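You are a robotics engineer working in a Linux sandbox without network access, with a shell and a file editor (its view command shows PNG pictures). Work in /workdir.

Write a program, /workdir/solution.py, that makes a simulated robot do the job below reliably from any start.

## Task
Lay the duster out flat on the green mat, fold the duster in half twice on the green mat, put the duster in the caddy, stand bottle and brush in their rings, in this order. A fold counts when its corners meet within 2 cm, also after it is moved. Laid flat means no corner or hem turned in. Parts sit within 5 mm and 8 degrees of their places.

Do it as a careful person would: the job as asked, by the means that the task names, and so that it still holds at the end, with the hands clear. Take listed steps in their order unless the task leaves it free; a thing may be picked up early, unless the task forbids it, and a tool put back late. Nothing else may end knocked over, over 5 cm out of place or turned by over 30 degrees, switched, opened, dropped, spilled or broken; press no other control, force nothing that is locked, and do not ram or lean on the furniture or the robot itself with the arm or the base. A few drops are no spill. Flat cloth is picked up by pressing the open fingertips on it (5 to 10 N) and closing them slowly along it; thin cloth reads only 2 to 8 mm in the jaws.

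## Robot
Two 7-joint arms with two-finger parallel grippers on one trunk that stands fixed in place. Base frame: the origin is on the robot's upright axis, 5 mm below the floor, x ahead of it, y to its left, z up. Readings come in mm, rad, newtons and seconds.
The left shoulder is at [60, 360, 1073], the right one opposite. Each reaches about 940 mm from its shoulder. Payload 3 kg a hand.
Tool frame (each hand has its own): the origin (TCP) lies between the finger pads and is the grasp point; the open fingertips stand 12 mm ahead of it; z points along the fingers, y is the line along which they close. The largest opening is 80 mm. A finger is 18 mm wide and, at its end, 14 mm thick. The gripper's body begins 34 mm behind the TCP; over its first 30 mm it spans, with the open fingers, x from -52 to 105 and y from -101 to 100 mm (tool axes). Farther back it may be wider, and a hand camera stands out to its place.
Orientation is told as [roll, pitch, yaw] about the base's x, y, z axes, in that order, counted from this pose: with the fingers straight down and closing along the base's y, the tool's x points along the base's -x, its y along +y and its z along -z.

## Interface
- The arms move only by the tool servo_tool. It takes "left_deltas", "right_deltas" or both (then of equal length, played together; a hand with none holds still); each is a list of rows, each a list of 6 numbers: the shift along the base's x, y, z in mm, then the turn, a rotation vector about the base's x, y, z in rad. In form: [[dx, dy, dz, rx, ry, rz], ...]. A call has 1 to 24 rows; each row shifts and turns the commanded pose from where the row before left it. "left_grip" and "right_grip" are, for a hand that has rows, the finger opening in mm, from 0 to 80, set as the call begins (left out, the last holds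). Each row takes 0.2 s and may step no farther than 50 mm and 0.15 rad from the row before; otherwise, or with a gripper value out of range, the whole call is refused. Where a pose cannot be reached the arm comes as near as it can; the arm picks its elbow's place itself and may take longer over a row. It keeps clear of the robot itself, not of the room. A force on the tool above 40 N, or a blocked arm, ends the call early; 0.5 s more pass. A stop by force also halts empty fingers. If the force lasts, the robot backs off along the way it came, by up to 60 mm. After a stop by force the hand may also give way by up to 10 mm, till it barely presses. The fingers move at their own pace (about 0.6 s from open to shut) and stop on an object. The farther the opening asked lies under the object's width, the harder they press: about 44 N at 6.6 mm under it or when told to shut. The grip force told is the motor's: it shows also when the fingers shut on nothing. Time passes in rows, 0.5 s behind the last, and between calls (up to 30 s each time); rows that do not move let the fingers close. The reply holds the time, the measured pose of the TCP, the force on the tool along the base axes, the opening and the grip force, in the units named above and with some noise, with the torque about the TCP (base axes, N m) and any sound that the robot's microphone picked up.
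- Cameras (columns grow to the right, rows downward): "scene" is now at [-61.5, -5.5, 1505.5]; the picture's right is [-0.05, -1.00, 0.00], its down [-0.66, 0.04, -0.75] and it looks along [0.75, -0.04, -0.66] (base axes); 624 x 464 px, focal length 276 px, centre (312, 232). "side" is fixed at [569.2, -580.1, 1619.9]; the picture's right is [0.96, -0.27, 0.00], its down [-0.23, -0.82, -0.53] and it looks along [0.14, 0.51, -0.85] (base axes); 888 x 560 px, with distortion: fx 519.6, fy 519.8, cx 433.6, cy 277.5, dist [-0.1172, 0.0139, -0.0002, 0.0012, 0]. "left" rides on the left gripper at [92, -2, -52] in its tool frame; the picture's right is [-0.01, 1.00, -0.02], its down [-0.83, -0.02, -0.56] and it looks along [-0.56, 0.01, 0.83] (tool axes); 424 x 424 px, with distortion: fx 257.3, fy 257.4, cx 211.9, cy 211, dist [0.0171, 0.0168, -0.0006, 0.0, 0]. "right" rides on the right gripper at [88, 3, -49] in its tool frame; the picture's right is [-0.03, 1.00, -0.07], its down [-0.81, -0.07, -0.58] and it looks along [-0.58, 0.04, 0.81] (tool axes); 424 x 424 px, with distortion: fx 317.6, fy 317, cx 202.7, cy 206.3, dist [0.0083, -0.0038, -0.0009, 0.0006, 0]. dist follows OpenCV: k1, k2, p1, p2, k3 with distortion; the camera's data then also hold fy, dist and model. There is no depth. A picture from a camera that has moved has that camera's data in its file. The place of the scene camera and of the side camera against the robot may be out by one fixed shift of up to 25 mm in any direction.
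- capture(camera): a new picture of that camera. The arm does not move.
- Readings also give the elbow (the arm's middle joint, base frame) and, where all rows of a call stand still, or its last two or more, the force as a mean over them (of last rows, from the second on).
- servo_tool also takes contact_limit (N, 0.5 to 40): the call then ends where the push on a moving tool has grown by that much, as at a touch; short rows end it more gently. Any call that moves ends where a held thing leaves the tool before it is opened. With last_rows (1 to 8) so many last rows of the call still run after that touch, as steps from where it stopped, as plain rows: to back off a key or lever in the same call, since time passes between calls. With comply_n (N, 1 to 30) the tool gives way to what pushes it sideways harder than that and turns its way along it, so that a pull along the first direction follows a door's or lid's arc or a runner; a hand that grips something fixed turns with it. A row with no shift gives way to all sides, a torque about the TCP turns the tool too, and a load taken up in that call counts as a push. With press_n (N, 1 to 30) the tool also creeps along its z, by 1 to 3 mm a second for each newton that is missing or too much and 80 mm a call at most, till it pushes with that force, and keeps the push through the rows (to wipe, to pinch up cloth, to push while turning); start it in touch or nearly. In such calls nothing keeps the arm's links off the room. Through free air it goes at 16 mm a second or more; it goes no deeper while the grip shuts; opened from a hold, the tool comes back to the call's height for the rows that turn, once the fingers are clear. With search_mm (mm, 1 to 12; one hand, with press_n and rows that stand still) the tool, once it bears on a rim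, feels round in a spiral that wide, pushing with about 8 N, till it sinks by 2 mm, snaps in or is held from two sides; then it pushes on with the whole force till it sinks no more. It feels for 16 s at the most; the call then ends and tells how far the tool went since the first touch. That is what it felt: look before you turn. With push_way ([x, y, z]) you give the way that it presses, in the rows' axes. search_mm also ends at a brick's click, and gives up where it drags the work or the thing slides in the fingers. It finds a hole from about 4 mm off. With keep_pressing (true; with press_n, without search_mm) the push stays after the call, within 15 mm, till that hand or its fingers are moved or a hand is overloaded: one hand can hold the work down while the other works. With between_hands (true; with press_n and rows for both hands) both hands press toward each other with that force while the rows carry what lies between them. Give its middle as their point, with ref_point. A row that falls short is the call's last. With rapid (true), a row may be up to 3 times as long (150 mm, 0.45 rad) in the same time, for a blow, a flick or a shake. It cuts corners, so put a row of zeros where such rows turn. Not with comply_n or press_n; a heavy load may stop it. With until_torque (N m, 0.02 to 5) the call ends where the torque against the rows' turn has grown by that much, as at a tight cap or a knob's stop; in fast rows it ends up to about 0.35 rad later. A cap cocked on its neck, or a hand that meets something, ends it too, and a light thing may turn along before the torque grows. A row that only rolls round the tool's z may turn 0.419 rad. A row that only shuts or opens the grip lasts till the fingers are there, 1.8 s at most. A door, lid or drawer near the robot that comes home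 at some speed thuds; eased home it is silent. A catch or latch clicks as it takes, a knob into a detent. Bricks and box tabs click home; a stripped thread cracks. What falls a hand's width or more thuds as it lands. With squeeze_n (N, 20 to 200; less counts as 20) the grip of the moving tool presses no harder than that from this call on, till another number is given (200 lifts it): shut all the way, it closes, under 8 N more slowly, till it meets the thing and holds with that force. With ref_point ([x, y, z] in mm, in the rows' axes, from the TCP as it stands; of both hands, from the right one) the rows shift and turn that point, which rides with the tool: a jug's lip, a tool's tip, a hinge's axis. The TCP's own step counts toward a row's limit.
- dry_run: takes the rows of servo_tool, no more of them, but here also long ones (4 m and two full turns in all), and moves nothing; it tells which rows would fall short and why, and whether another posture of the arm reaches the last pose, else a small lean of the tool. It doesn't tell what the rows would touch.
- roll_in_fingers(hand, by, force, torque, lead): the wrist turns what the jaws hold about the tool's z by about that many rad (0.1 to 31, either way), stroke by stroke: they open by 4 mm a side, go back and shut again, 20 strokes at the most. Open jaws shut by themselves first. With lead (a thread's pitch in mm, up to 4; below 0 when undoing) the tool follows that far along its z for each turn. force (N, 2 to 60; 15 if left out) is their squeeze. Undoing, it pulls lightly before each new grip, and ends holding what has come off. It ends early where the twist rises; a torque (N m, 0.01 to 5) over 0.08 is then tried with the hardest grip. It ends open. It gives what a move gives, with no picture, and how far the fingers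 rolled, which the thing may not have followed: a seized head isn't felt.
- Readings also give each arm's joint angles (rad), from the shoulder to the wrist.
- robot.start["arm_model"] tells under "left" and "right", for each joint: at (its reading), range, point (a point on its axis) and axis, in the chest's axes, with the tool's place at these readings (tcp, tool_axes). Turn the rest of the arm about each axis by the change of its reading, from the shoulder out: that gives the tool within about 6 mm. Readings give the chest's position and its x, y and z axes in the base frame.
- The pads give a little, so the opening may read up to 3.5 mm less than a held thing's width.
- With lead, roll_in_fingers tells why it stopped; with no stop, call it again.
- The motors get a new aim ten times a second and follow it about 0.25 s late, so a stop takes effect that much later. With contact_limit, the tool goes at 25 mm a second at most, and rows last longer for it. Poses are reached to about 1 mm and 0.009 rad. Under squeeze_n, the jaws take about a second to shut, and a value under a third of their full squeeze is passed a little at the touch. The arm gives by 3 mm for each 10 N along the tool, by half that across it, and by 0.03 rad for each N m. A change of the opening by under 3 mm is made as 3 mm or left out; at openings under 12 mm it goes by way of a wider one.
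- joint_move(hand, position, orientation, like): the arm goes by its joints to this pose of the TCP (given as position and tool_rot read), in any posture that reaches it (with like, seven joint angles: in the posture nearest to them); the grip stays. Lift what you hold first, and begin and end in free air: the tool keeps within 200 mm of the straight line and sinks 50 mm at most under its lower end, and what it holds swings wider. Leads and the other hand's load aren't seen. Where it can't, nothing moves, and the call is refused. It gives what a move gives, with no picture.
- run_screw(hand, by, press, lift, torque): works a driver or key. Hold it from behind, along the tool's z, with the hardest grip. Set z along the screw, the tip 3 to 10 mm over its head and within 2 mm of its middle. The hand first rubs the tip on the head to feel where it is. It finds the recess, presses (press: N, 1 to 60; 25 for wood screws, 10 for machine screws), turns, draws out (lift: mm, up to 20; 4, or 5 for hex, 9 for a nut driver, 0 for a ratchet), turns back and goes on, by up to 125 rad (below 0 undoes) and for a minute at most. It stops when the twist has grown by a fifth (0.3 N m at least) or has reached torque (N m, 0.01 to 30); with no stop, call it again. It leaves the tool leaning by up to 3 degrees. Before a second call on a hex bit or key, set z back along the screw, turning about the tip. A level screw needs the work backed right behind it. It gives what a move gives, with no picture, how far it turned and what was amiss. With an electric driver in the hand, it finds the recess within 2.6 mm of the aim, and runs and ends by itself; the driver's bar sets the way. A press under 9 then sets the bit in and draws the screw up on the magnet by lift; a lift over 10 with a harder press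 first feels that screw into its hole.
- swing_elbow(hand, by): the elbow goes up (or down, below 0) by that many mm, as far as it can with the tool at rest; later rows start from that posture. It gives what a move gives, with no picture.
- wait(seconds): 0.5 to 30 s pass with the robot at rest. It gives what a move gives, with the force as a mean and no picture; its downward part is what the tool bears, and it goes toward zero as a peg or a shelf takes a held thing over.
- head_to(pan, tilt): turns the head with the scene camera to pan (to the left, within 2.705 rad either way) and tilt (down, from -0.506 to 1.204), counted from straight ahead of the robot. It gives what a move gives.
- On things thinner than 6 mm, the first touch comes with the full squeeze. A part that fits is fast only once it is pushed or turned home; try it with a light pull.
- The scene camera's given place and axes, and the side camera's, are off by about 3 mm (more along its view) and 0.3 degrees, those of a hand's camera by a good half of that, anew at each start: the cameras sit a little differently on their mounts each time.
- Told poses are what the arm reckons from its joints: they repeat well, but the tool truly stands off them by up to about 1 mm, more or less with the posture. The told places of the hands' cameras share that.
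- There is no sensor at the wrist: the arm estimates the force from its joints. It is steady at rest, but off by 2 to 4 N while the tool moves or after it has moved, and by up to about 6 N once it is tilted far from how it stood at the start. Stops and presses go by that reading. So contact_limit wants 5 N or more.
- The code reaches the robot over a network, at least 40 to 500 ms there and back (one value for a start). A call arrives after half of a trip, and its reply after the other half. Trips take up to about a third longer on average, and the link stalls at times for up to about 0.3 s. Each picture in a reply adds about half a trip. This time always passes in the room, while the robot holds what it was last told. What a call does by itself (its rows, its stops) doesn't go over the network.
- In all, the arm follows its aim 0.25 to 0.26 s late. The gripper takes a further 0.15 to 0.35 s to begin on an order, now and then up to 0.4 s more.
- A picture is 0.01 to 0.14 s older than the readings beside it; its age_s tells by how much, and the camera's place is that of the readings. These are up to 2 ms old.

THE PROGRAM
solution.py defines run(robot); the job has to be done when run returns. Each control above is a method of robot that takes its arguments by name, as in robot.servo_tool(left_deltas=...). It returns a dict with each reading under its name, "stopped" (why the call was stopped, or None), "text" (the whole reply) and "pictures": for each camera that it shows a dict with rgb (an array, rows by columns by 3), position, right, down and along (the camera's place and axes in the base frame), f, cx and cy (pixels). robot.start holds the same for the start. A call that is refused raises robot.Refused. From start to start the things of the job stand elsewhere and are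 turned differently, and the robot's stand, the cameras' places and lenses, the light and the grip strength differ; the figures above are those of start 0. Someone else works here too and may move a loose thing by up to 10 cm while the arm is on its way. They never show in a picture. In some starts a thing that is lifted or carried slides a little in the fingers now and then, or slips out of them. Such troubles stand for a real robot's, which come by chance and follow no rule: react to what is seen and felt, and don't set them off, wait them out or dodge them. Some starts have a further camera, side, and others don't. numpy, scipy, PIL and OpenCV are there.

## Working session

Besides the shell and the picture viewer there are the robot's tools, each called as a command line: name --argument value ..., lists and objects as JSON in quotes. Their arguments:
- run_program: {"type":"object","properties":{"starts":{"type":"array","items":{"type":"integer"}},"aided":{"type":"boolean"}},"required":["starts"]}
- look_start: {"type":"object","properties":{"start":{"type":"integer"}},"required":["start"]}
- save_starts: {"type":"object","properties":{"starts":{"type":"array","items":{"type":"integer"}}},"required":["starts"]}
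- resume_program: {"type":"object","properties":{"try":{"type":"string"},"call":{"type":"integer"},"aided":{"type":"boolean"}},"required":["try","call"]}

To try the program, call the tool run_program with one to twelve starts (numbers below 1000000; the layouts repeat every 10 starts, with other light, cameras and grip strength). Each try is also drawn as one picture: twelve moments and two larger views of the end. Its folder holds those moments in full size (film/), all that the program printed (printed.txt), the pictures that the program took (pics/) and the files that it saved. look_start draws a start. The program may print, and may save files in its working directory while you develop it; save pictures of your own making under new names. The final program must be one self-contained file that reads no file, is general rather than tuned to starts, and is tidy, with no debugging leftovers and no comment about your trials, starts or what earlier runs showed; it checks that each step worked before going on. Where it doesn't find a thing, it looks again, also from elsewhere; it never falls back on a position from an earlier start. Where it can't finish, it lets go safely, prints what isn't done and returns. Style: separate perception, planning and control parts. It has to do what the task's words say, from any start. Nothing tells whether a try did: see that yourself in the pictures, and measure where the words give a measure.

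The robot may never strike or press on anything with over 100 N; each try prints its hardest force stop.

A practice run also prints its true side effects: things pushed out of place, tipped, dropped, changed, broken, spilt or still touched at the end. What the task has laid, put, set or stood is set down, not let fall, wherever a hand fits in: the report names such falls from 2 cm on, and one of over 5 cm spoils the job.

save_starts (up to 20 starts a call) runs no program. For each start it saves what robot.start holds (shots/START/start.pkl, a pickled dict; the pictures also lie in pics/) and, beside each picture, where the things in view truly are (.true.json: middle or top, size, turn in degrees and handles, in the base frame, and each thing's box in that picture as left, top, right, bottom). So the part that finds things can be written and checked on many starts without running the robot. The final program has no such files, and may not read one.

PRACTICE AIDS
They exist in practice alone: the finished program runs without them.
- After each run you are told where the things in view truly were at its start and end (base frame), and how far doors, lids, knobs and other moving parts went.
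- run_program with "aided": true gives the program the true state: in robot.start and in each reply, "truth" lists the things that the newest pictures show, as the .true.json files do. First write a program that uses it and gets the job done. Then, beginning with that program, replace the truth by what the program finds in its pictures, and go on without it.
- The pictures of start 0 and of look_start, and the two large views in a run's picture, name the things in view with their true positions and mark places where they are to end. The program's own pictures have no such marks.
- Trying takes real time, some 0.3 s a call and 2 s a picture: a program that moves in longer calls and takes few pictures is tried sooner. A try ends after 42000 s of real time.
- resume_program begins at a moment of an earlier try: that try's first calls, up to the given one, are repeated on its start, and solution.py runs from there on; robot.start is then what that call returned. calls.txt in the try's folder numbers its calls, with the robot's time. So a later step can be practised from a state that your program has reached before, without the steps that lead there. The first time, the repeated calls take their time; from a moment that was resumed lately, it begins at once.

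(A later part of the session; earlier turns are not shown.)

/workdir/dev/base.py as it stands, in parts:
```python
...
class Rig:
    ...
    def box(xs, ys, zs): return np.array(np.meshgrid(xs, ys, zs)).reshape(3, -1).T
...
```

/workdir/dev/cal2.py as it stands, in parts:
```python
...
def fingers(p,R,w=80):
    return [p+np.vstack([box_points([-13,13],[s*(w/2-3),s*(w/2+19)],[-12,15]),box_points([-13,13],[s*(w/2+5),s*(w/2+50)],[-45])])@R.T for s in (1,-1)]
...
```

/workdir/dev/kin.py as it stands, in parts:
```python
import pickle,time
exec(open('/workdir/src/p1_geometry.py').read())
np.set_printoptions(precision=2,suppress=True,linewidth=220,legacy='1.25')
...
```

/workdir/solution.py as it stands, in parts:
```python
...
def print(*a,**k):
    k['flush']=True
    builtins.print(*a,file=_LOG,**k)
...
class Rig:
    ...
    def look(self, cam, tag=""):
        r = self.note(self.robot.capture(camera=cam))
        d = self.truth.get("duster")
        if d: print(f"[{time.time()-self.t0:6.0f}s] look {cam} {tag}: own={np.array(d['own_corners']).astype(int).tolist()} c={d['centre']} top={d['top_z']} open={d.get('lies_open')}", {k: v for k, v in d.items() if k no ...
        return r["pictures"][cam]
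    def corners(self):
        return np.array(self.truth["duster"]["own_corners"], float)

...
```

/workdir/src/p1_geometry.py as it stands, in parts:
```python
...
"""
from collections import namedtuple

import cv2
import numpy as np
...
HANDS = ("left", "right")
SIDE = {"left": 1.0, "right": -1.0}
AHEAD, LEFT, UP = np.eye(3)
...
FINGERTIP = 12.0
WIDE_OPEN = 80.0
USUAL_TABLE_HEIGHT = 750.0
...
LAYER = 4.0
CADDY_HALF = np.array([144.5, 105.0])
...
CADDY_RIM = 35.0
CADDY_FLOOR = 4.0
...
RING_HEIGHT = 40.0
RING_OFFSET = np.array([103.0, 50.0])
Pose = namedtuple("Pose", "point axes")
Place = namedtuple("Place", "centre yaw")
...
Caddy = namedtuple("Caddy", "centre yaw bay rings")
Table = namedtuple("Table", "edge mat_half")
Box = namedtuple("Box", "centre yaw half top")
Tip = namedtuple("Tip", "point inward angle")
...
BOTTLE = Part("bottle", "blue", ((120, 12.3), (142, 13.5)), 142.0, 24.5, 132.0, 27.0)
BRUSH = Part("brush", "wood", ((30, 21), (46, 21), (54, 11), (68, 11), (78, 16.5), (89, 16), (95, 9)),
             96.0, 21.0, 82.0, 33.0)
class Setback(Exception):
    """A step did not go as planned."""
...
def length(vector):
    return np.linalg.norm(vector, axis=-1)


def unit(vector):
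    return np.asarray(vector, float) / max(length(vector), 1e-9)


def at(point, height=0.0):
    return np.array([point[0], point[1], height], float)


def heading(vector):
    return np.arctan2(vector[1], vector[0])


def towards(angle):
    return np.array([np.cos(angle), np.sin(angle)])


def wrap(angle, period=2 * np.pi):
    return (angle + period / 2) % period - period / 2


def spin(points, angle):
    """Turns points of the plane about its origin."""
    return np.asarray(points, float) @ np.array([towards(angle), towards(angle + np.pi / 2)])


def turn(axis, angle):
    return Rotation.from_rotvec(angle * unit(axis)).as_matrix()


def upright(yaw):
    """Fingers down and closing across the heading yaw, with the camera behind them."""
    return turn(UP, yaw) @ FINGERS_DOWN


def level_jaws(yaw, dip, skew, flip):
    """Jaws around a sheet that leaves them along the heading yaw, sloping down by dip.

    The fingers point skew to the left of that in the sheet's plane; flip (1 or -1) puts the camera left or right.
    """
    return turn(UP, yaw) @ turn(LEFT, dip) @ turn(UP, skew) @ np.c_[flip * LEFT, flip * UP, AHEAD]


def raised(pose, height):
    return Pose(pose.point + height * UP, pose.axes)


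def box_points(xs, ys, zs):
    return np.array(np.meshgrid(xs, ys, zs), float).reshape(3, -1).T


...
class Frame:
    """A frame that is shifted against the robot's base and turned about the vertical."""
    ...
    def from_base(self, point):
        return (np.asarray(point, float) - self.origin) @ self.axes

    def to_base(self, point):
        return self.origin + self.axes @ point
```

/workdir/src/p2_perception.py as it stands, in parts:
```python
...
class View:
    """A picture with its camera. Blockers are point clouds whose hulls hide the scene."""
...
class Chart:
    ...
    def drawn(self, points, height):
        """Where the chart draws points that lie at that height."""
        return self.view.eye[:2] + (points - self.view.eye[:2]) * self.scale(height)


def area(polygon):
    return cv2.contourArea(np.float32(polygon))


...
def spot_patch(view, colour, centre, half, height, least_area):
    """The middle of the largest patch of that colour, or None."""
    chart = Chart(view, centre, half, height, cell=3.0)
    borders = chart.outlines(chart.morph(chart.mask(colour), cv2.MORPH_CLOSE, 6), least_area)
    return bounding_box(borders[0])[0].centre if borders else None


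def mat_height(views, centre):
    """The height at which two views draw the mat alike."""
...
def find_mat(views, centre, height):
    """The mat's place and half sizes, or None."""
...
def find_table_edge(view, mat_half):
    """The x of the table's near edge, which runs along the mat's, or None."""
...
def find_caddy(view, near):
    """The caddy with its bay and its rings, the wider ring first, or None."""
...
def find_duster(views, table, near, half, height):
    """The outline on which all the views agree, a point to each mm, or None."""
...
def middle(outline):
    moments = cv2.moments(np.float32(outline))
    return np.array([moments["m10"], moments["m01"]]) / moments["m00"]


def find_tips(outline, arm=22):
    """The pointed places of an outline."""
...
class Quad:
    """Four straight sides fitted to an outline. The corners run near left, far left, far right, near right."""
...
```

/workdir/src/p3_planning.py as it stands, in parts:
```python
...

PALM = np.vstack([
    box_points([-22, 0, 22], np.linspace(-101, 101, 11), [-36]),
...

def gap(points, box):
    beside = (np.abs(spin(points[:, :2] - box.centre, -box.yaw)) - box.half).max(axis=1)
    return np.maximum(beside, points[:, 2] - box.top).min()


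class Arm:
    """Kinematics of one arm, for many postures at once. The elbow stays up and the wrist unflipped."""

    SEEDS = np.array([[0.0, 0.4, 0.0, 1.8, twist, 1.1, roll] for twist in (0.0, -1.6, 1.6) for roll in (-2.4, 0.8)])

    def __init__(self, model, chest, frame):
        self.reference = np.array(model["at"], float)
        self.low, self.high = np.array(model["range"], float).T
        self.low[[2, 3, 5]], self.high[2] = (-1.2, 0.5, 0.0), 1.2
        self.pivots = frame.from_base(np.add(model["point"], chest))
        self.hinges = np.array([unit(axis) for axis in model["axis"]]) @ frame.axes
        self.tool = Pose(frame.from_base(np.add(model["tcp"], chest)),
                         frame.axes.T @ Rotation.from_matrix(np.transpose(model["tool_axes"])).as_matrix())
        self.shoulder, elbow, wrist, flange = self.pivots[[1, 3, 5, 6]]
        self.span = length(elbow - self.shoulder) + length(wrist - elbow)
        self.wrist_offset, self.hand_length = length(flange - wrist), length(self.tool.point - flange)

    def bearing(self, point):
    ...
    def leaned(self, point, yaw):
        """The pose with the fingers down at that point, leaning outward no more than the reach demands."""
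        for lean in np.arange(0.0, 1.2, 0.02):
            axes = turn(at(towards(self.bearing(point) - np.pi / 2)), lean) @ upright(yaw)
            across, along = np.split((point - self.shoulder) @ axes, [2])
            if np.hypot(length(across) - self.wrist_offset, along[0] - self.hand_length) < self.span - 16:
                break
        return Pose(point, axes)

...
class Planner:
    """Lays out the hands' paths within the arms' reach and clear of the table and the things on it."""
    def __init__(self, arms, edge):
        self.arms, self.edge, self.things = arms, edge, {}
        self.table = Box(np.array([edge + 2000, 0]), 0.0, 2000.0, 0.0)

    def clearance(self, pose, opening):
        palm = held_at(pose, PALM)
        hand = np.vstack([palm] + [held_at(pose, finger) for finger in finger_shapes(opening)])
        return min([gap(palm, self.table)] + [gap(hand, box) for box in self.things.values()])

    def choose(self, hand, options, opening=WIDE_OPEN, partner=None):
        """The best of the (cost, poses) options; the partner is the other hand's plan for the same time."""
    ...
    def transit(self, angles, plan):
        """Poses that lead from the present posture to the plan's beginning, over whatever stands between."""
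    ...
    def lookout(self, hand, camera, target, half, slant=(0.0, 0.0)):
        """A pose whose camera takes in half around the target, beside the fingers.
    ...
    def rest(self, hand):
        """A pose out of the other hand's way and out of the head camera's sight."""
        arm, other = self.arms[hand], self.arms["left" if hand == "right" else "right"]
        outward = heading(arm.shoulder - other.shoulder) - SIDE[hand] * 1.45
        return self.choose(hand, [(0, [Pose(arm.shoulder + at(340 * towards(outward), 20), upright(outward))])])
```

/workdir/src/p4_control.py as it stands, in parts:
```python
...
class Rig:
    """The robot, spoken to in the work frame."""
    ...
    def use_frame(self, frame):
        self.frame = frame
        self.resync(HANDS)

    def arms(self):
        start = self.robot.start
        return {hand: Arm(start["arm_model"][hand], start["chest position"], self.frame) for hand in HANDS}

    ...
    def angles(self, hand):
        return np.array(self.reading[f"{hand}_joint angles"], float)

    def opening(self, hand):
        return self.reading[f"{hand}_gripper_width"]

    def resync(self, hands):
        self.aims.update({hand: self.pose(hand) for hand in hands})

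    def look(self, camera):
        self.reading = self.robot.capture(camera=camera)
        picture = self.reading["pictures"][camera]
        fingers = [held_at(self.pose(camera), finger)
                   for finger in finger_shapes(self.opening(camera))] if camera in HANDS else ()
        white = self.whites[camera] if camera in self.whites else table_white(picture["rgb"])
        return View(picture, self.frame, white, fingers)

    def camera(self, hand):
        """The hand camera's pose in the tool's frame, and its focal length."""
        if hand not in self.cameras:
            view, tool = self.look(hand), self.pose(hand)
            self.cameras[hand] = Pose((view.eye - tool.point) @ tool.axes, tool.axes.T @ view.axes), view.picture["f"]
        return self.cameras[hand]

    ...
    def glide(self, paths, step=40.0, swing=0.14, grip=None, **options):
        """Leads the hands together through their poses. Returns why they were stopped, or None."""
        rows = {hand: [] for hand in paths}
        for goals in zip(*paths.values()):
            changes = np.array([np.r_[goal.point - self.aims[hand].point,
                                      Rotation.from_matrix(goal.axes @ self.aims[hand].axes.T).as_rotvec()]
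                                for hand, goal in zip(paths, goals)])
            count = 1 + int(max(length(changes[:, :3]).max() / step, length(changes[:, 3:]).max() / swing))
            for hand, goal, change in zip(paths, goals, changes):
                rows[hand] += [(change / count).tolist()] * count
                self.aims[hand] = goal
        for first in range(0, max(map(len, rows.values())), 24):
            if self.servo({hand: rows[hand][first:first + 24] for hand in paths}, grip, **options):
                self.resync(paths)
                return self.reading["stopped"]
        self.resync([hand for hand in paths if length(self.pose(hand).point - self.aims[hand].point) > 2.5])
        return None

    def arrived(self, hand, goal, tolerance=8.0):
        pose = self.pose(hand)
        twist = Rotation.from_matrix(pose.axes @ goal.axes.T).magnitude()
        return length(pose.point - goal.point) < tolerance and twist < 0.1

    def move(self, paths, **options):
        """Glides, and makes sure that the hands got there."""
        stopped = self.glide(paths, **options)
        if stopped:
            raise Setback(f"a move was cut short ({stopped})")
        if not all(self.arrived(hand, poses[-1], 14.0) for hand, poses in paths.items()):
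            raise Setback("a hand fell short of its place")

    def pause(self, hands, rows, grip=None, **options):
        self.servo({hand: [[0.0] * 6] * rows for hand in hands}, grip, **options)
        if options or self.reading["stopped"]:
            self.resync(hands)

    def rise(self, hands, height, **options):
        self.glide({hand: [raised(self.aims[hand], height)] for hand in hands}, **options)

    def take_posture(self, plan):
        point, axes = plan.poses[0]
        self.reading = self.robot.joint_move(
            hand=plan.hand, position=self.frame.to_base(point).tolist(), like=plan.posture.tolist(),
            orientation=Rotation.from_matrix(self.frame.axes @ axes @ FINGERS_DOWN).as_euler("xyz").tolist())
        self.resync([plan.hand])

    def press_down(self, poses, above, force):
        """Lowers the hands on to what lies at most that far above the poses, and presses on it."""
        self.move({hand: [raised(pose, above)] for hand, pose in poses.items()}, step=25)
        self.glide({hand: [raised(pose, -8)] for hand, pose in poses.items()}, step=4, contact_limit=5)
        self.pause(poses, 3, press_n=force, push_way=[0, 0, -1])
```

```bash
cd /workdir && python - <<'E'
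s=open('src/p3_planning.py').read()
s=s.replace('''        self.shoulder, elbow, wrist, flange = self.pivots[[1, 3, 5, 6]]
''','''        self.shoulder, elbow, wrist = self.pivots[[1, 3, 5]]
''').replace('''        self.wrist_offset, self.hand_length = length(flange - wrist), length(self.tool.point - flange)
''','''        self.wrist = (self.tool.point - wrist) @ self.tool.axes
''').replace('''            across, along = np.split((point - self.shoulder) @ axes, [2])
            if np.hypot(length(across) - self.wrist_offset, along[0] - self.hand_length) < self.span - 16:
''','''            reach = (point - self.shoulder) @ axes
            if np.hypot(length(reach[:2]) - length(self.wrist[:2]), reach[2] - self.wrist[2]) < self.span - 16:
''')
s=s.rstrip()+'''

    def either_hand(self, lay_out):
        """The better of the two hands' plans."""
        plans = []
        for hand in HANDS:
            with suppress(Setback):
                plans.append(lay_out(hand))
        if not plans:
            raise Setback("neither hand has a clear way")
        return max(plans, key=lambda plan: plan.score)

    def touching(self, hand, point, yaw, height):
        """The pose whose shut fingertips rest on that spot."""
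        axes = self.arms[hand].leaned(at(point, height + FINGERTIP), yaw).axes
        return Pose(at(point, height + np.abs(axes[2, :2]) @ (9, 14)) - FINGERTIP * axes[:, 2], axes)

    def drag(self, hand, tip, route, opening):
        """Over the tip, on it, then low along the route with the jaws turned to the trailing cloth."""
        spots = [tip.point + PINCH_INSET * tip.inward]
        yaws = [heading(tip.inward)]
        for goal in route:
            for spot in np.linspace(spots[-1], goal, 2 + int(length(goal - spots[-1]) / 60))[1:]:
                yaws.append(yaws[-1] + np.clip(0.5 * wrap(heading(spots[-1] - spot) - yaws[-1]), -0.4, 0.4))
                spots.append(spot)
        options = []
        for flip in (0.0, np.pi):
            poses = [self.touching(hand, spot, yaw + flip, LAYER) for spot, yaw in zip(spots, yaws)]
            lean = np.arccos(min(1.0, -poses[0].axes[2, 2]))
            options.append((3 * lean, [raised(poses[0], 90), poses[0]] + [raised(pose, 14) for pose in poses]))
        return self.choose(hand, options, opening)

    def slide(self, hand, start, goal, spot, opening, spread=(0.0, 0.0), yaws=None, partner=None):
        """Over a spot of the cloth, on it, then with it from one place to the other."""
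        shares = np.linspace(0, 1, 4 + int(abs(goal.yaw - start.yaw) / 0.5))
        turns = start.yaw + shares * (goal.yaw - start.yaw)
        spots = [start.centre + share * (goal.centre - start.centre) + spin(spot + share * np.asarray(spread), angle)
                 for share, angle in zip(shares, turns)]
        bearing = self.arms[hand].bearing(spots[0])
        options = []
        for yaw in np.arange(16) * np.pi / 8 if yaws is None else yaws:
            poses = [self.touching(hand, point, yaw + angle, LAYER) for point, angle in zip(spots, turns)]
            options.append((0.05 * abs(wrap(yaw + turns.mean() - bearing)), [raised(poses[0], 80)] + poses))
        return self.choose(hand, options, opening, partner)

    def scoop(self, y, axes):
        """Down before the table's edge, in under the cloth that overhangs it, and up to the grip."""
        return [Pose(np.array([self.edge + x, y, z]), axes) for x, z in SCOOP]

    def fold(self, hand, y, hem, yaw, arc, partner=None):
        """Scoops the cloth up at y and takes it over the arc, whose points count from that spot of the far hem."""
        options = []
        for steepest in (2.0, 1.8, 1.6, 1.4, 1.2):
            for skew in SKEWS:
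                for flip in (1, -1):
                    poses = self.scoop(y, level_jaws(0.0, SCOOP_DIP, skew, flip)) + [
                        Pose(at(hem + x * towards(yaw), z), level_jaws(0.0, min(dip, steepest), skew, flip))
                        for x, z, dip in arc]
                    options.append((0.8 * skew ** 2 - 0.8 * steepest, poses))
        return self.choose(hand, options, partner=partner)

    def stow(self, hand, y, bay, taken=None):
        """Scoops the stack up at y, carries it hanging and lays it into the bay from the back to the front."""
        options = []
        for skew in SKEWS:
            for flip in (1, -1):
                poses = self.scoop(y, level_jaws(0.0, SCOOP_DIP, skew, flip))
                if taken is None or np.allclose(poses[0].axes, taken.poses[0].axes):
                    poses += [Pose(np.array([self.edge + x, y, z]), level_jaws(0.0, dip, skew, flip))
                              for x, z, dip in HOIST]
                    poses += [Pose(at(bay.centre + x * towards(bay.yaw), z), level_jaws(bay.yaw, dip, skew, flip))
                              for x, z, dip in LAY]
                    options.append((0.8 * skew ** 2, poses))
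        return self.choose(hand, options, STACK_RELEASE)

    def stand(self, hand, part, spot, ring):
        """Sighting over the part and over the ring, then the grip at each, with the camera beyond the fingers."""
        options = []
        for lean in np.arange(0.3, 1.0, 0.1):
            for swing in (0.0, -0.35, 0.35, -0.7, 0.7, -1.1, 1.1):
                grips = [Pose(at(point, part.grip_height + floor),
                              turn(UP, self.arms[hand].bearing(point) + swing) @ turn(LEFT, -lean) @ upright(np.pi))
                         for point, floor in ((spot, 0.0), (ring, CADDY_FLOOR))]
                sights = [Pose(at(grip.point, height) + grip.axes @ SIGHT_OFFSET, grip.axes)
                          for grip, height in zip(grips, (part.grip_height, RING_HEIGHT + 30))]
                lifts = [raised(grip, PART_LIFT) for grip in grips]
                options.append((abs(lean - 0.5) + 0.2 * abs(swing),
                                [sights[1], sights[0], grips[0], lifts[0], lifts[1], grips[1]]))
        return self.choose(hand, options)


'''
s=s.replace('''PALM = np''','''PINCH_INSET = 11.0
OVERHANG = 37.0
STACK_RELEASE = 44.0
PART_LIFT = 65.0
SIGHT_OFFSET = np.array([-15.0, 0.0, -95.0])
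SKEWS = np.linspace(-1.0, 1.0, 11)

# Paths as (x, z) or (x, z, dip of the jaws), x counted from the table's edge, the far hem or the bay's middle.
SCOOP_DIP = 0.72
SCOOP = ((-75, 110), (-70, 2), (-10, 2), (-12, 22))
FIRST_ARC = ((-286, 45, 0.85), (-250, 92, 1.1), (-185, 128, 1.4), (-110, 125, 1.75), (-60, 88, 2.0), (-28, 42, 2.0))
SECOND_ARC = ((-284, 50, 0.85), (-250, 95, 1.1), (-185, 130, 1.4), (-110, 125, 1.75), (-60, 90, 2.0), (-30, 50, 2.0))
HOIST = ((10, 82, 0.72), (55, 142, 0.72), (75, 192, 0.97))
LAY = ((55, 194, 0.97), (55, 139, 0.97), (15, 126, 0.87), (-15, 104, 0.82), (-35, 79, 0.82), (-42, 56, 0.82))

PALM = np''',1)
open('src/p3_planning.py','w').write(s)
s=open('src/p4_control.py').read()
s=s.replace("rows[hand] += [(change / count).tolist()] * count","rows[hand] += [(change.reshape(2, 3) @ self.frame.axes.T / count).ravel().tolist()] * count")
open('src/p4_control.py','w').write(s)
s=open('src/p1_geometry.py').read()
s=s.replace("from collections import namedtuple\n","from collections import namedtuple\nfrom contextlib import suppress\n")
open('src/p1_geometry.py','w').write(s)
E
cat > src/p5_job.py <<'E'
# ----------------------------------------------------------------------------------------------------------------
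# The job
# ----------------------------------------------------------------------------------------------------------------

class Job:
    """The steps of the task, each of which looks, acts and checks."""

    def __init__(self, robot):
        self.rig = Rig(robot, Frame((0.0, 0.0, USUAL_TABLE_HEIGHT), 0.0))
        self.planner = Planner(self.rig.arms(), 0.0)
        self.table = self.caddy = self.duster = None
        self.resting = set()

    # Getting about

    def approach(self, plan, grip=WIDE_OPEN, alone=True):
        """Takes a hand to the beginning of its plan."""
        rig, hand = self.rig, plan.hand
        for other in HANDS:
            if alone and other != hand:
                self.park(other)
        self.resting.discard(hand)
        if rig.glide({hand: self.planner.transit(rig.angles(hand), plan)}, step=49, swing=0.149, grip=grip):
            raise Setback(f"the {hand} hand was held up on its way")
        if not rig.arrived(hand, plan.poses[0]) or np.abs(rig.angles(hand) - plan.posture).max() > 1.2:
            log("posture", hand, rig.angles(hand), plan.posture, rig.pose(hand).point - plan.poses[0].point)  #D
            rig.rise([hand], max(0.0, 260 - rig.pose(hand).point[2]))
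            rig.take_posture(hand, raised(plan.poses[0], max(0.0, 260 - plan.poses[0].point[2])), plan.posture)
            rig.move({hand: plan.poses[:1]})

    def park(self, hand):
        if hand not in self.resting:
            self.approach(self.planner.rest(hand), alone=False)
            self.resting.add(hand)

    def view(self, hand, target, half, slant=(0.0, 0.0)):
        self.approach(self.planner.lookout(hand, self.rig.camera(hand), at(target), half, slant))
        return self.rig.look(hand)

    # Survey

    def survey(self):
        rig = self.rig
        for hand in HANDS:
            self.park(hand)
        near = spot_patch(rig.look("scene"), "green", (750, 0), np.array([400.0, 900.0]), 0.0, 30000)
        views = [self.view("right", near - (20, 0), 290, (0.0, slant)) for slant in (0.15, -0.25)]
        rig.whites["right"] = views[0].white
        height = mat_height(views, near)
        mat, half = find_mat(views, near, height)
        self.settle(Frame(rig.frame.to_base(at(mat.centre, height)), mat.yaw), -half[0] - 30)
        self.locate_caddy()
        spot = self.planner.slide("right", *[Place(np.array([-110.0, 20.0]), 0.0)] * 2, np.zeros(2), 0.0)
        self.approach(spot, grip=36)
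        rig.press_down({"right": raised(spot.poses[1], -8)}, 20, 5)
        height = rig.pose("right").point[2] - FINGERTIP
        log("touch", height)  #D
        rig.rise(["right"], 90)
        views = [View(view.picture, rig.frame, view.white) for view in views]
        mat, half = find_mat(views, np.zeros(2), height)
        frame = Frame(rig.frame.to_base(at(mat.centre, height)), rig.frame.yaw + mat.yaw)
        edge = np.mean([find_table_edge(View(view.picture, frame, view.white), half) for view in views])
        self.settle(frame, edge)
        self.table = Table(edge, half)
        self.note_caddy(self.caddy)
        self.park("right")
        self.duster = spot_patch(rig.look("scene"), "red", (0, -150), np.array([200.0, 330.0]), 15.0, 6000)

    def settle(self, frame, edge):
        self.rig.use_frame(frame)
        self.planner = Planner(self.rig.arms(), edge)

    def note_caddy(self, caddy):
        self.caddy = caddy
        self.planner.things["caddy"] = Box(caddy.centre, caddy.yaw, CADDY_HALF, CADDY_RIM)

    def locate_caddy(self):
        for hand in HANDS:
            self.park(hand)
        near = spot_patch(self.rig.look("scene"), "yellow", (0, 300), np.array([210.0, 500.0]), 20.0, 20000)
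        view = self.view("left", near, 230)
        self.rig.whites["left"] = view.white
        self.note_caddy(find_caddy(view, near))

    # The duster

    def see_duster(self, half, height, slants=((0.0, 0.0),)):
        views = [self.view("right", self.duster, half, slant) for slant in slants]
        outline = find_duster(views, self.table, self.duster, half + 60.0, height)
        self.duster = middle(outline)
        return outline

    def drag(self, tip, route):
        rig = self.rig
        plan = self.planner.either_hand(lambda hand: self.planner.drag(hand, tip, route, 36.0))
        hand = plan.hand
        self.approach(plan, grip=36)
        rig.press_down({hand: plan.poses[1]}, 14, 7)
        rig.pause([hand], 2, grip=0, press_n=7)
        log("pinched", hand, rig.opening(hand), rig.pose(hand).point)  #D
        rig.glide({hand: plan.poses[2:]}, step=25)
        rig.pause([hand], 2, grip=36)
        rig.rise([hand], 80)
        self.duster = route[-1] + 190 * unit(self.duster - route[-1])

    def slide_sheet(self, start, goal, spots):
        rig, plans = self.rig, {}
        goal = Place(start.centre + 1.08 * (goal.centre - start.centre), start.yaw + 1.08 * (goal.yaw - start.yaw))
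        apart = 4 * unit(np.subtract(*spots))
        for hand, spot in zip(HANDS, np.array(spots, float)):
            plans[hand] = self.planner.slide(hand, start, goal, spot, 0.0, SIDE[hand] * apart, partner=plans.get("left"))
        for hand in HANDS[::-1]:
            self.approach(plans[hand], grip=0, alone=False)
        rig.press_down({hand: plan.poses[1] for hand, plan in plans.items()}, 10, 5)
        self.push_along(plans.values(), 12)
        self.duster = goal.centre

    def push_along(self, plans, step):
        rig = self.rig
        paths = {plan.hand: [raised(pose, rig.pose(plan.hand).point[2] - plan.poses[1].point[2])
                             for pose in plan.poses[2:]] for plan in plans}
        rig.glide(paths, step=step, swing=0.1, press_n=5, push_way=[0, 0, -1])
        rig.rise(paths, 80)

    def slide_pack(self, start, goal):
        plan = self.planner.slide("right", start, goal, np.zeros(2), WIDE_OPEN, yaws=(0.0, np.pi))
        self.approach(plan)
        self.rig.press_down({"right": plan.poses[1]}, 30, 5)
        self.push_along([plan], 8)
        self.duster = goal.centre

    def spread(self):
        outline = self.see_duster(170, LAYER, ((0.0, 0.0), (0.0, 0.9)))
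        tips = find_tips(outline)
        log("tips", [(t.point, round(t.angle, 2)) for t in tips])  #D
        tip = max(tips, key=lambda t: t.point[1] - 0.2 * t.point[0] - 30 * t.angle)
        tip = hook_tip(self, tip)  #D
        self.drag(tip, [np.array([-40.0, 150.0])])
        goal = Place(np.array([-12.0, -30.0]), 0.0)
        for _ in range(4):
            quad = Quad(self.see_duster(250, LAYER))
            log("quad", quad.centre, round(quad.yaw, 2), quad.sides, quad.bluntness, round(quad.raggedness), round(area(quad.outline) / 900))  #D
            if quad.sides.min() < 280 or quad.bluntness.max() > 14:
                raise Setback("not flat")
            if length(quad.centre - goal.centre) < 15 and abs(quad.yaw) < 0.06:
                return quad
            self.slide_sheet(Place(quad.centre, wrap(quad.yaw + 0.3, np.pi / 2) - 0.3), goal, ((-80, 110), (50, -115)))
        raise Setback("not aligned")

    def fold(self, grips, yaw, arc):
        rig, plans = self.rig, {}
        for hand, (y, hem) in grips.items():
            plans[hand] = self.planner.fold(hand, y, hem, yaw, arc, plans.get("left"))
            log("fold plan", hand, y, hem, plans[hand].poses[-1].axes[:, 2] * 10, round(plans[hand].score, 2))  #D
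        for plan in reversed(plans.values()):
            self.approach(plan, alone=len(plans) == 1)
        rig.move({hand: plan.poses[1:len(SCOOP)] for hand, plan in plans.items()}, step=20)
        peek(self, plans)  #D
        rig.pause(plans, 2, grip=0)
        log("scooped", [rig.opening(hand) for hand in plans])  #D
        peek(self, plans)  #D
        rig.move({hand: plan.poses[len(SCOOP):] for hand, plan in plans.items()}, step=18)
        peek(self, plans)  #D
        rig.pause(plans, 2, grip=WIDE_OPEN)
        rig.glide({hand: [Pose(rig.aims[hand].point + (15, 0, 70), rig.aims[hand].axes)] for hand in plans}, step=15)

    def fold_once(self, quad):
        edge = self.table.edge
        depth = quad.sides[[0, 2]].mean()
        goal = Place(np.array([edge - OVERHANG + depth / 2, -30.0]), 0.0)
        place = Place(quad.centre, quad.yaw)
        for _ in range(3):
            self.slide_sheet(place, goal, ((-60, 110), (-60, -110)))
            quad = Quad(self.see_duster(210, LAYER))
            hem = quad.corners[1:3]
            yaw = heading(hem[0] - hem[1]) - np.pi / 2
            place = Place(hem.mean(axis=0) - depth / 2 * towards(yaw), yaw)
            log("at edge", place.centre - goal.centre, round(yaw, 3), quad.corners.round().tolist())  #D
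            if np.abs(hem[:, 0] - depth - edge + OVERHANG).max() < 7:
                break
        back = hem[:, 0].mean() - (-self.table.mat_half[0] + 158)
        grips = {}
        for hand, near, far in (("left", *quad.corners[[0, 1]]), ("right", *quad.corners[[3, 2]])):
            inward = -SIDE[hand] * FOLD_INSET
            grips[hand] = near[1] + inward, far + (-back, inward)
        self.fold(grips, quad.yaw, FIRST_ARC)
        self.duster = np.array([-100.0, -30.0])
        quad = Quad(self.see_duster(190, 2 * LAYER))
        log("strip", quad.centre, round(quad.yaw, 2), quad.sides, quad.bluntness, round(quad.raggedness))  #D
        return quad

    def fold_twice(self, quad):
        edge = self.table.edge
        depth = quad.sides[3]
        goal = Place(np.array([edge - OVERHANG + depth / 2, -40.0]), np.pi / 2)
        place = Place(quad.centre, quad.yaw)
        for _ in range(3):
            self.slide_pack(place, Place(goal.centre, goal.yaw + 0.03 * (goal.yaw - place.yaw)))
            quad = Quad(self.see_duster(190, 2 * LAYER))
            hem = quad.corners[1:3]
            yaw = heading(quad.corners[2] - quad.corners[3])
            place = Place(hem.mean(axis=0) - depth / 2 * towards(yaw), yaw + np.pi / 2)
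            log("at edge", place.centre - goal.centre, round(yaw, 3), quad.corners.round().tolist())  #D
            if abs(place.centre[0] - goal.centre[0]) < 5 and abs(yaw) < 0.04:
                break
        back = hem[:, 0].mean() - (-self.table.mat_half[0] + 170)
        self.fold({"right": (quad.corners[0, 1] - STRIP_INSET, hem[0] - (back, STRIP_INSET))}, yaw, SECOND_ARC)
        self.duster = np.array([-90.0, -40.0])
        quad = Quad(self.see_duster(130, 4 * LAYER))
        log("stack", quad.centre, round(quad.yaw, 2), quad.sides, quad.bluntness, round(quad.raggedness))  #D
        return quad


FOLD_INSET = 18.0
STRIP_INSET = 50.0


def run(robot):
    job = Job(robot)
    job.survey()
    job.fold_twice(job.fold_once(job.spread()))
E
cat > dev/tail.py <<'E'


# ---- debug tail
import time, pickle, traceback, builtins
np.set_printoptions(precision=1, suppress=True, linewidth=220, legacy="1.25")
_LOG = open("log.txt", "w"); _G = dict(n=0, truth={}, t0=time.time(), t=0, job=None, views=[])
def log(*a): builtins.print(f"[{time.time()-_G['t0']:4.0f}/{_G['t']:5.1f}]", *[round(x, 2) if isinstance(x, float) else x for x in a], file=_LOG, flush=True)
def own():
    d = _G["truth"].get("duster")
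    return _G["job"].rig.frame.from_base(np.array(d["own_corners"])) if d else None
def tell(tag):
    C = own()
    if C is None: return
    d = _G["truth"]["duster"]; near = [(f"{i}{j}", (C[i] - C[j]).round().astype(int).tolist()) for i in range(4) for j in range(4) if (C[i, 2], i) > (C[j, 2], j) and length(C[i] - C[j]) < 90]
    log("  TRUE", tag, C.round().astype(int).tolist(), "open", d["lies_open"], "top", round(d["top_z"] - _G["job"].rig.frame.origin[2]), *near)
def show(charts, borders, tag="v"):
    for chart in charts:
        im = np.uint8((chart.rgb / chart.view.white * 200).clip(0, 255))[..., ::-1].copy(); im[~chart.seen] //= 2
        for b in borders:
            q = np.int32((b - chart.corner) / chart.cell); im[q[::3, 0], q[::3, 1]] = (255, 255, 0)
        im = im[::-1, ::-1].copy(); C = own()
        for i, q in enumerate(C if C is not None else []):
            r, c = np.array(im.shape[:2]) - 1 - np.int32((chart.drawn(q[:2], q[2]) - chart.corner) / chart.cell)
            cv2.circle(im, (int(c), int(r)), 3, (255, 0, 0), 1); cv2.putText(im, str(i), (int(c) + 5, int(r)), 0, 0.5, (255, 0, 0))
        _G["n"] += 1; cv2.imwrite(f"{tag}{_G['n']:02d}.png", im)
    tell(f"v{_G['n']}")
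def peek(job, hands):
    if PEEK:
        for h in hands: job.rig.look(h)
        tell("peek")
PEEK = False
def hook_tip(job, tip): return tip
class _Spy:
    def __init__(self, robot): self._r = robot; self.start = self._note(robot.start); self.Refused = robot.Refused
    def _note(self, r):
        _G["t"] = r.get("time_s", _G["t"]); tr = r.get("truth") or []
        for t in tr.get("things", tr) if isinstance(tr, dict) else tr: _G["truth"][t["name"] + ("_top" if "top" in t else "")] = t
        return r
    def __getattr__(self, name):
        def call(**kw):
            r = self._note(getattr(self._r, name)(**kw)); _G["calls"] = _G.get("calls", 0) + 1
            if r.get("stopped") and "contact_limit" not in kw: log("  STOP", name, r["stopped"][:150])
            return r
        return call
_init, _look, _run = Job.__init__, Rig.look, run
def _spy_init(self, robot): _G["job"] = self; _init(self, robot)
def _spy_look(self, camera):
    v = _look(self, camera); _G["views"].append(dict(camera=camera, picture=v.picture, white=v.white, free=v.free, truth=dict(_G["truth"]), frame=(self.frame.origin, self.frame.yaw), n=_G["n"], t=_G["t"])); return v
Job.__init__, Rig.look = _spy_init, _spy_look
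def setup(robot): pass
def run(robot):
    _G["rng"] = np.random.default_rng(int(sum(1000 * p["f"] + p["cx"] for p in robot.start["pictures"].values())))
    setup(robot)
    try: _run(_Spy(robot))
    except Exception: log(traceback.format_exc())
    log("END calls", _G.get("calls")); pickle.dump(dict(views=_G["views"], table=_G["job"].table and tuple(_G["job"].table)), open("views.pkl", "wb"))
E
cat > dev/build.py <<'E'
import sys,glob,re
src="".join(open(f).read().rstrip()+"\n\n\n" for f in sorted(glob.glob('/workdir/src/p*.py'))).rstrip()+"\n"
if sys.argv[1:]==['final']:
    src="".join(l for l in src.splitlines(True) if not l.rstrip().endswith('#D'))
else:
    src+=open('/workdir/dev/tail.py').read()+"".join(open(f).read() for f in sys.argv[1:])
compile(src,'solution.py','exec'); open('/workdir/solution.py','w').write(src); print(len(src.splitlines()),'lines')
E
cat > dev/x1.py <<'E'
PEEK = True
def hook_tip(job, tip):
    C = own(); log("tip error", tip.point - C[2, :2], tip.inward)
    if length(tip.point - C[2, :2]) > 15: return Tip(C[2, :2], unit(job.duster - C[2, :2]), 1.5)
    return tip
E
cat > dev/test_plan.py <<'E'
import pickle,time,glob
exec("".join(open(f).read() for f in sorted(glob.glob('/workdir/src/p[1-4]*.py'))))
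np.set_printoptions(precision=2,suppress=True,linewidth=220,legacy='1.25')
def log(*a): pass
S=pickle.load(open('/workdir/shots/0/start.pkl','rb'))
LAY=[(772,-140,745,5,666,158,6,794,369,667,312),(754,8,742,10,721,304,30,732,487,619,444),(766,-156,745,-4,714,167,-5,860,314,728,339),(666,-400,747,-8,678,-126,14,786,93,681,102),(748,-194,739,-6,718,86,18,854,301,746,310),(770,-208,736,1,757,81,11,813,277,689,265),(775,-153,731,0,710,172,0,845,346,703,339),(762,-110,740,6,655,175,9,783,353,634,378),(752,-72,742,5,723,235,7,771,434,642,387),(719,-251,749,-10,740,66,-17,866,224,769,231)]
cam=(Pose(np.array([88,3,-49.]),np.array([[-.03,1,-.07],[-.81,-.07,-.58],[-.58,.04,.81]]).T),330)
for l,L in enumerate(LAY):
    F=Frame(L[:3],np.radians(L[3])); P=Planner({h:Arm(S['arm_model'][h],S['chest position'],F) for h in HANDS},-210)
    w=lambda x,y:F.from_base([x,y,0])[:2]; yaw=np.radians(L[6]-L[3]); bay=w(*L[4:6]); c=bay+40*towards(yaw)
    P.things['caddy']=Box(c,yaw,CADDY_HALF,35); out=[]; t=time.time()
    def T(n,f):
        try: p=f(); out.append(f"{n}:{p.hand[0]}{p.score:.1f}"); return p
        except Setback: out.append(n+':FAIL')
    for h in HANDS: T('rest',lambda:P.rest(h))
    T('mat',lambda:P.lookout('right',cam,at((-20,0)),290,(0,.15))); T('cad',lambda:P.lookout('left',cam,at(c),230)); T('obl',lambda:P.lookout('right',cam,at((20,-250)),170,(0,.9)))
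    T('drag',lambda:P.either_hand(lambda h:P.drag(h,Tip(np.array([0,-150.]),np.array([0,-1.]),1),[np.array([-40,150.])],36)))
    a,b=Place(np.array([0,-60.]),-.6),Place(np.array([-12,-30.]),0)
    p=T('sl',lambda:P.slide('left',a,b,np.array([-80,110.]),0)); T('sr',lambda:P.slide('right',a,b,np.array([50,-115.]),0,partner=p))
    p=T('f1',lambda:P.fold('left',102,np.array([-22,102.]),0,FIRST_ARC)); T('f1',lambda:P.fold('right',-162,np.array([-22,-162.]),0,FIRST_ARC,p))
    T('pack',lambda:P.slide('right',Place(np.array([-100,-30.]),0),Place(np.array([-97,-40.]),1.6),np.zeros(2),80,yaws=(0,np.pi)))
    T('f2',lambda:P.fold('right',-15,np.array([-10,-15.]),0,SECOND_ARC))
    for part,xy in ((BOTTLE,L[7:9]),(BRUSH,L[9:11])): P.things[part.name]=Box(w(*xy),0,part.radius,part.height)
    for y in (-60,40): T('stow',lambda:P.either_hand(lambda h:P.stow(h,y,Place(bay,yaw))))
    for part,xy,s in ((BOTTLE,L[7:9],1),(BRUSH,L[9:11],-1)):
        del P.things[part.name]; r=c+spin(RING_OFFSET*(1,s),yaw)
        T(part.name,lambda:P.either_hand(lambda h:P.stand(h,part,w(*xy),r))); P.things[part.name]=Box(r,0,part.radius,part.height+4)
    print(l,*out,round(time.time()-t,1))
E
python dev/build.py dev/x1.py && python dev/test_plan.py
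```

```text
1086 linesTraceback (most recent call last):
  File "/workdir/dev/test_plan.py", line 24, in <module>
    for y in (-60,40): T('stow',lambda:P.either_hand(lambda h:P.stow(h,y,Place(bay,yaw))))
                       ~^^^^^^^^^^^^^^^^^^^^^^^^^^^^^^^^^^^^^^^^^^^^^^^^^^^^^^^^^^^^^^^^^^
  File "/workdir/dev/test_plan.py", line 13, in T
    try: p=f(); out.append(f"{n}:{p.hand[0]}{p.score:.1f}"); return p
           ~^^
  File "/workdir/dev/test_plan.py", line 24, in <lambda>
    for y in (-60,40): T('stow',lambda:P.either_hand(lambda h:P.stow(h,y,Place(bay,yaw))))
                                       ~~~~~~~~~~~~~^^^^^^^^^^^^^^^^^^^^^^^^^^^^^^^^^^^^^
  File "<string>", line 611, in either_hand
  File "/workdir/dev/test_plan.py", line 24, in <lambda>
    for y in (-60,40): T('stow',lambda:P.either_hand(lambda h:P.stow(h,y,Place(bay,yaw))))
                                                              ~~~~~~^^^^^^^^^^^^^^^^^^^^
  File "<string>", line 675, in stow
ValueError: too many values to unpack (expected 3)
```

```bash
cd /workdir && sed -i 's/LAY=/LAYS=/; s/enumerate(LAY)/enumerate(LAYS)/' dev/test_plan.py && python - <<'E'
s=open('src/p4_control.py').read()
a=s.index("    def take_posture"); b=s.index("    def press_down")
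s=s[:a]+'''    def take_posture(self, hand, pose, posture):
        self.reading = self.robot.joint_move(
            hand=hand, position=self.frame.to_base(pose.point).tolist(), like=posture.tolist(),
            orientation=Rotation.from_matrix(self.frame.axes @ pose.axes @ FINGERS_DOWN).as_euler("xyz").tolist())
        self.resync([hand])

'''+s[b:]
open('src/p4_control.py','w').write(s)
E
python dev/build.py dev/x1.py && python dev/test_plan.py
```

```text
1085 lines
0 rest:l1.4 rest:r1.4 mat:r1.3 cad:l1.4 obl:r1.4 drag:r1.4 sl:l1.4 sr:r1.4 f1:l2.7 f1:r2.9 pack:r1.4 f2:r2.8 stow:FAIL stow:FAIL bottle:l1.3 brush:l1.2 2.6
1 rest:l1.4 rest:r1.4 mat:r1.2 cad:l1.4 obl:r1.3 drag:r1.0 sl:l1.4 sr:r1.4 f1:l3.0 f1:r2.8 pack:r1.4 f2:r2.7 stow:FAIL stow:FAIL bottle:l1.3 brush:l1.2 2.4
2 rest:l1.4 rest:r1.4 mat:r1.3 cad:l1.4 obl:r1.4 drag:r1.4 sl:l1.4 sr:r1.4 f1:l2.7 f1:r2.8 pack:r1.4 f2:r2.9 stow:FAIL stow:FAIL bottle:l1.4 brush:l1.2 2.6
3 rest:l1.4 rest:r1.4 mat:r1.4 cad:l1.3 obl:r1.4 drag:FAIL sl:FAIL sr:r1.4 f1:l1.9 f1:r2.5 pack:r1.3 f2:r2.4 stow:FAIL stow:FAIL bottle:l1.4 brush:r1.2 2.7
4 rest:l1.4 rest:r1.4 mat:r1.3 cad:l1.3 obl:r1.4 drag:FAIL sl:l1.1 sr:r1.4 f1:l2.6 f1:r2.8 pack:r1.4 f2:r3.0 stow:FAIL stow:FAIL bottle:l1.4 brush:FAIL 2.6
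5 rest:l1.4 rest:r1.4 mat:r1.3 cad:l1.3 obl:r1.4 drag:r1.3 sl:l1.2 sr:r1.4 f1:l2.6 f1:r2.9 pack:r1.4 f2:r2.9 stow:FAIL stow:FAIL bottle:l1.4 brush:FAIL 2.6
6 rest:l1.4 rest:r1.4 mat:r1.3 cad:l1.4 obl:r1.4 drag:r1.4 sl:l1.4 sr:r1.4 f1:l2.7 f1:r2.8 pack:r1.4 f2:r2.9 stow:FAIL stow:FAIL bottle:l1.4 brush:l1.2 2.6
7 rest:l1.4 rest:r1.4 mat:r1.3 cad:l1.4 obl:r1.4 drag:r1.4 sl:l1.4 sr:r1.4 f1:l2.9 f1:r2.9 pack:r1.4 f2:r2.8 stow:FAIL stow:FAIL bottle:l1.3 brush:l1.2 2.8
8 rest:l1.4 rest:r1.4 mat:r1.3 cad:l1.4 obl:r1.4 drag:r1.4 sl:l1.4 sr:r1.4 f1:l2.9 f1:r2.8 pack:r1.4 f2:r2.9 stow:FAIL stow:FAIL bottle:l1.3 brush:l1.2 2.7
9 rest:l1.4 rest:r1.4 mat:r1.3 cad:l1.3 obl:r1.4 drag:r1.4 sl:l1.3 sr:r1.4 f1:l2.6 f1:r2.6 pack:r1.4 f2:r2.9 stow:FAIL stow:FAIL bottle:l1.4 brush:l0.6 2.8
```

```bash
cd /workdir && python - <<'E'
import re
s=open('src/p1_geometry.py').read()
s=s.replace('"centre yaw half top")','"centre yaw half rounding top")')
open('src/p1_geometry.py','w').write(s)
s=open('src/p3_planning.py').read()
a=s.index("def gap("); b=s.index("class Arm")
s=s[:a]+'''def gap(points, box):
    beside = length((np.abs(spin(points[:, :2] - box.centre, -box.yaw)) - box.half).clip(0)) - box.rounding
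    return np.maximum(beside, points[:, 2] - box.top).min()


'''+s[b:]
s=s.replace("0.0, 2000.0, 0.0)","0.0, 2000.0, 0.0, 0.0)")
s=s.replace('''    def clearance(self, pose, opening):''','''    def note_caddy(self, caddy):
        """The caddy is three walls and a block that holds the rings."""
        far, side = CADDY_HALF - 8
        pieces = (((-far, 0), (0, side)), ((0, side), (far, 0)), ((0, -side), (far, 0)), ((far - 36, 0), (36, side)))
        yaw = heading(caddy.centre - caddy.bay)
        self.things["caddy"] = [Box(caddy.centre + spin(offset, yaw), yaw, half, 9.0, CADDY_RIM + 1)
                                for offset, half in pieces]

    def note_part(self, part, centre):
        self.things[part.name] = [Box(centre, 0.0, 0.0, part.radius, part.height - 24),
                                  Box(centre, 0.0, 0.0, part.grip_width / 2, part.height + CADDY_FLOOR)]

    def clearance(self, pose, opening):''')
s=s.replace("for box in self.things.values()])","for thing in self.things.values() for box in thing])")
a=s.index("        for lean in np.arange(0.3"); 
s=s[:a]+'''        for lean, *swings in box_points(np.arange(0.35, 1.0, 0.15), np.arange(-2, 3) * 0.5, np.arange(-4, 5) * 0.3):
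            grips = [Pose(at(point, part.grip_height + floor),
                          turn(UP, self.arms[hand].bearing(point) + swing) @ turn(LEFT, -lean) @ upright(np.pi))
                     for point, floor, swing in zip((spot, ring), (0.0, CADDY_FLOOR), swings)]
            sights = [Pose(at(grip.point, height) + grip.axes @ SIGHT_OFFSET, grip.axes)
                      for grip, height in zip(grips, (part.grip_height, RING_HEIGHT + 30))]
            lifts = [raised(grip, PART_LIFT) for grip in grips]
            options.append((abs(lean - 0.5) + 0.2 * np.abs(swings).sum(),
                            [sights[1], sights[0], grips[0], lifts[0], lifts[1], grips[1]]))
        return self.choose(hand, options)
'''
open('src/p3_planning.py','w').write(s)
s=open('src/p5_job.py').read()
s=s.replace('''self.planner.things["caddy"] = Box(caddy.centre, caddy.yaw, CADDY_HALF, CADDY_RIM)''','self.planner.note_caddy(caddy)')
s=s.replace('''        plan = self.planner.either_hand(lambda hand: self.planner.drag(hand, tip, route, 36.0))
''','''        for short in range(0, 100, 12):
            with suppress(Setback):
                plan = self.planner.either_hand(lambda hand: self.planner.drag(hand, tip, np.array(route) - (0, short), 36.0))
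                if plan.score > 1.0:
                    break
        log("drag short", short)  #D
''').replace("[np.array([-40.0, 150.0])]","[np.array([-40.0, 170.0])]")
s=s.replace('''            plans[hand] = self.planner.slide(hand, start, goal, spot, 0.0, SIDE[hand] * apart, partner=plans.get("left"))
''','''            for shift in ((0, 0), (-20, -15), (0, -30), (-30, -45), (-30, -70)):
                with suppress(Setback):
                    plans[hand] = self.planner.slide(hand, start, goal, spot + shift, 0.0, SIDE[hand] * apart, partner=plans.get("left"))
                    break
''')
open('src/p5_job.py','w').write(s)
s=open('dev/test_plan.py').read()
s=s.replace("P.things['caddy']=Box(c,yaw,CADDY_HALF,35)","P.note_caddy(Caddy(c,yaw,bay,None))").replace("P.things[part.name]=Box(w(*xy),0,part.radius,part.height)","P.note_part(part,w(*xy))").replace("P.things[part.name]=Box(r,0,part.radius,part.height+4)","P.note_part(part,r)")
open('dev/test_plan.py','w').write(s)
E
python dev/build.py dev/x1.py && python dev/test_plan.py | sed 's/rest.*f2:.... //'
```

```text
1104 lines
0 stow:l0.8 stow:r0.8 bottle:l1.3 brush:l1.1 4.9
1 stow:l0.9 stow:l0.9 bottle:l1.2 brush:l1.0 4.6
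2 stow:l0.6 stow:l0.6 bottle:l1.4 brush:l1.1 4.5
3 stow:r0.1 stow:l1.0 bottle:r1.4 brush:r1.0 4.8
4 stow:l1.0 stow:l1.0 bottle:l1.4 brush:l0.7 4.8
5 stow:l1.0 stow:l1.0 bottle:l1.3 brush:l-0.3 4.6
6 stow:l0.7 stow:l0.7 bottle:l1.3 brush:l1.1 4.4
7 stow:l0.8 stow:r0.8 bottle:l1.3 brush:l1.1 4.5
8 stow:l0.7 stow:l0.7 bottle:l1.3 brush:l1.1 4.5
9 stow:l0.5 stow:r0.8 bottle:l1.4 brush:l0.7 4.2
```

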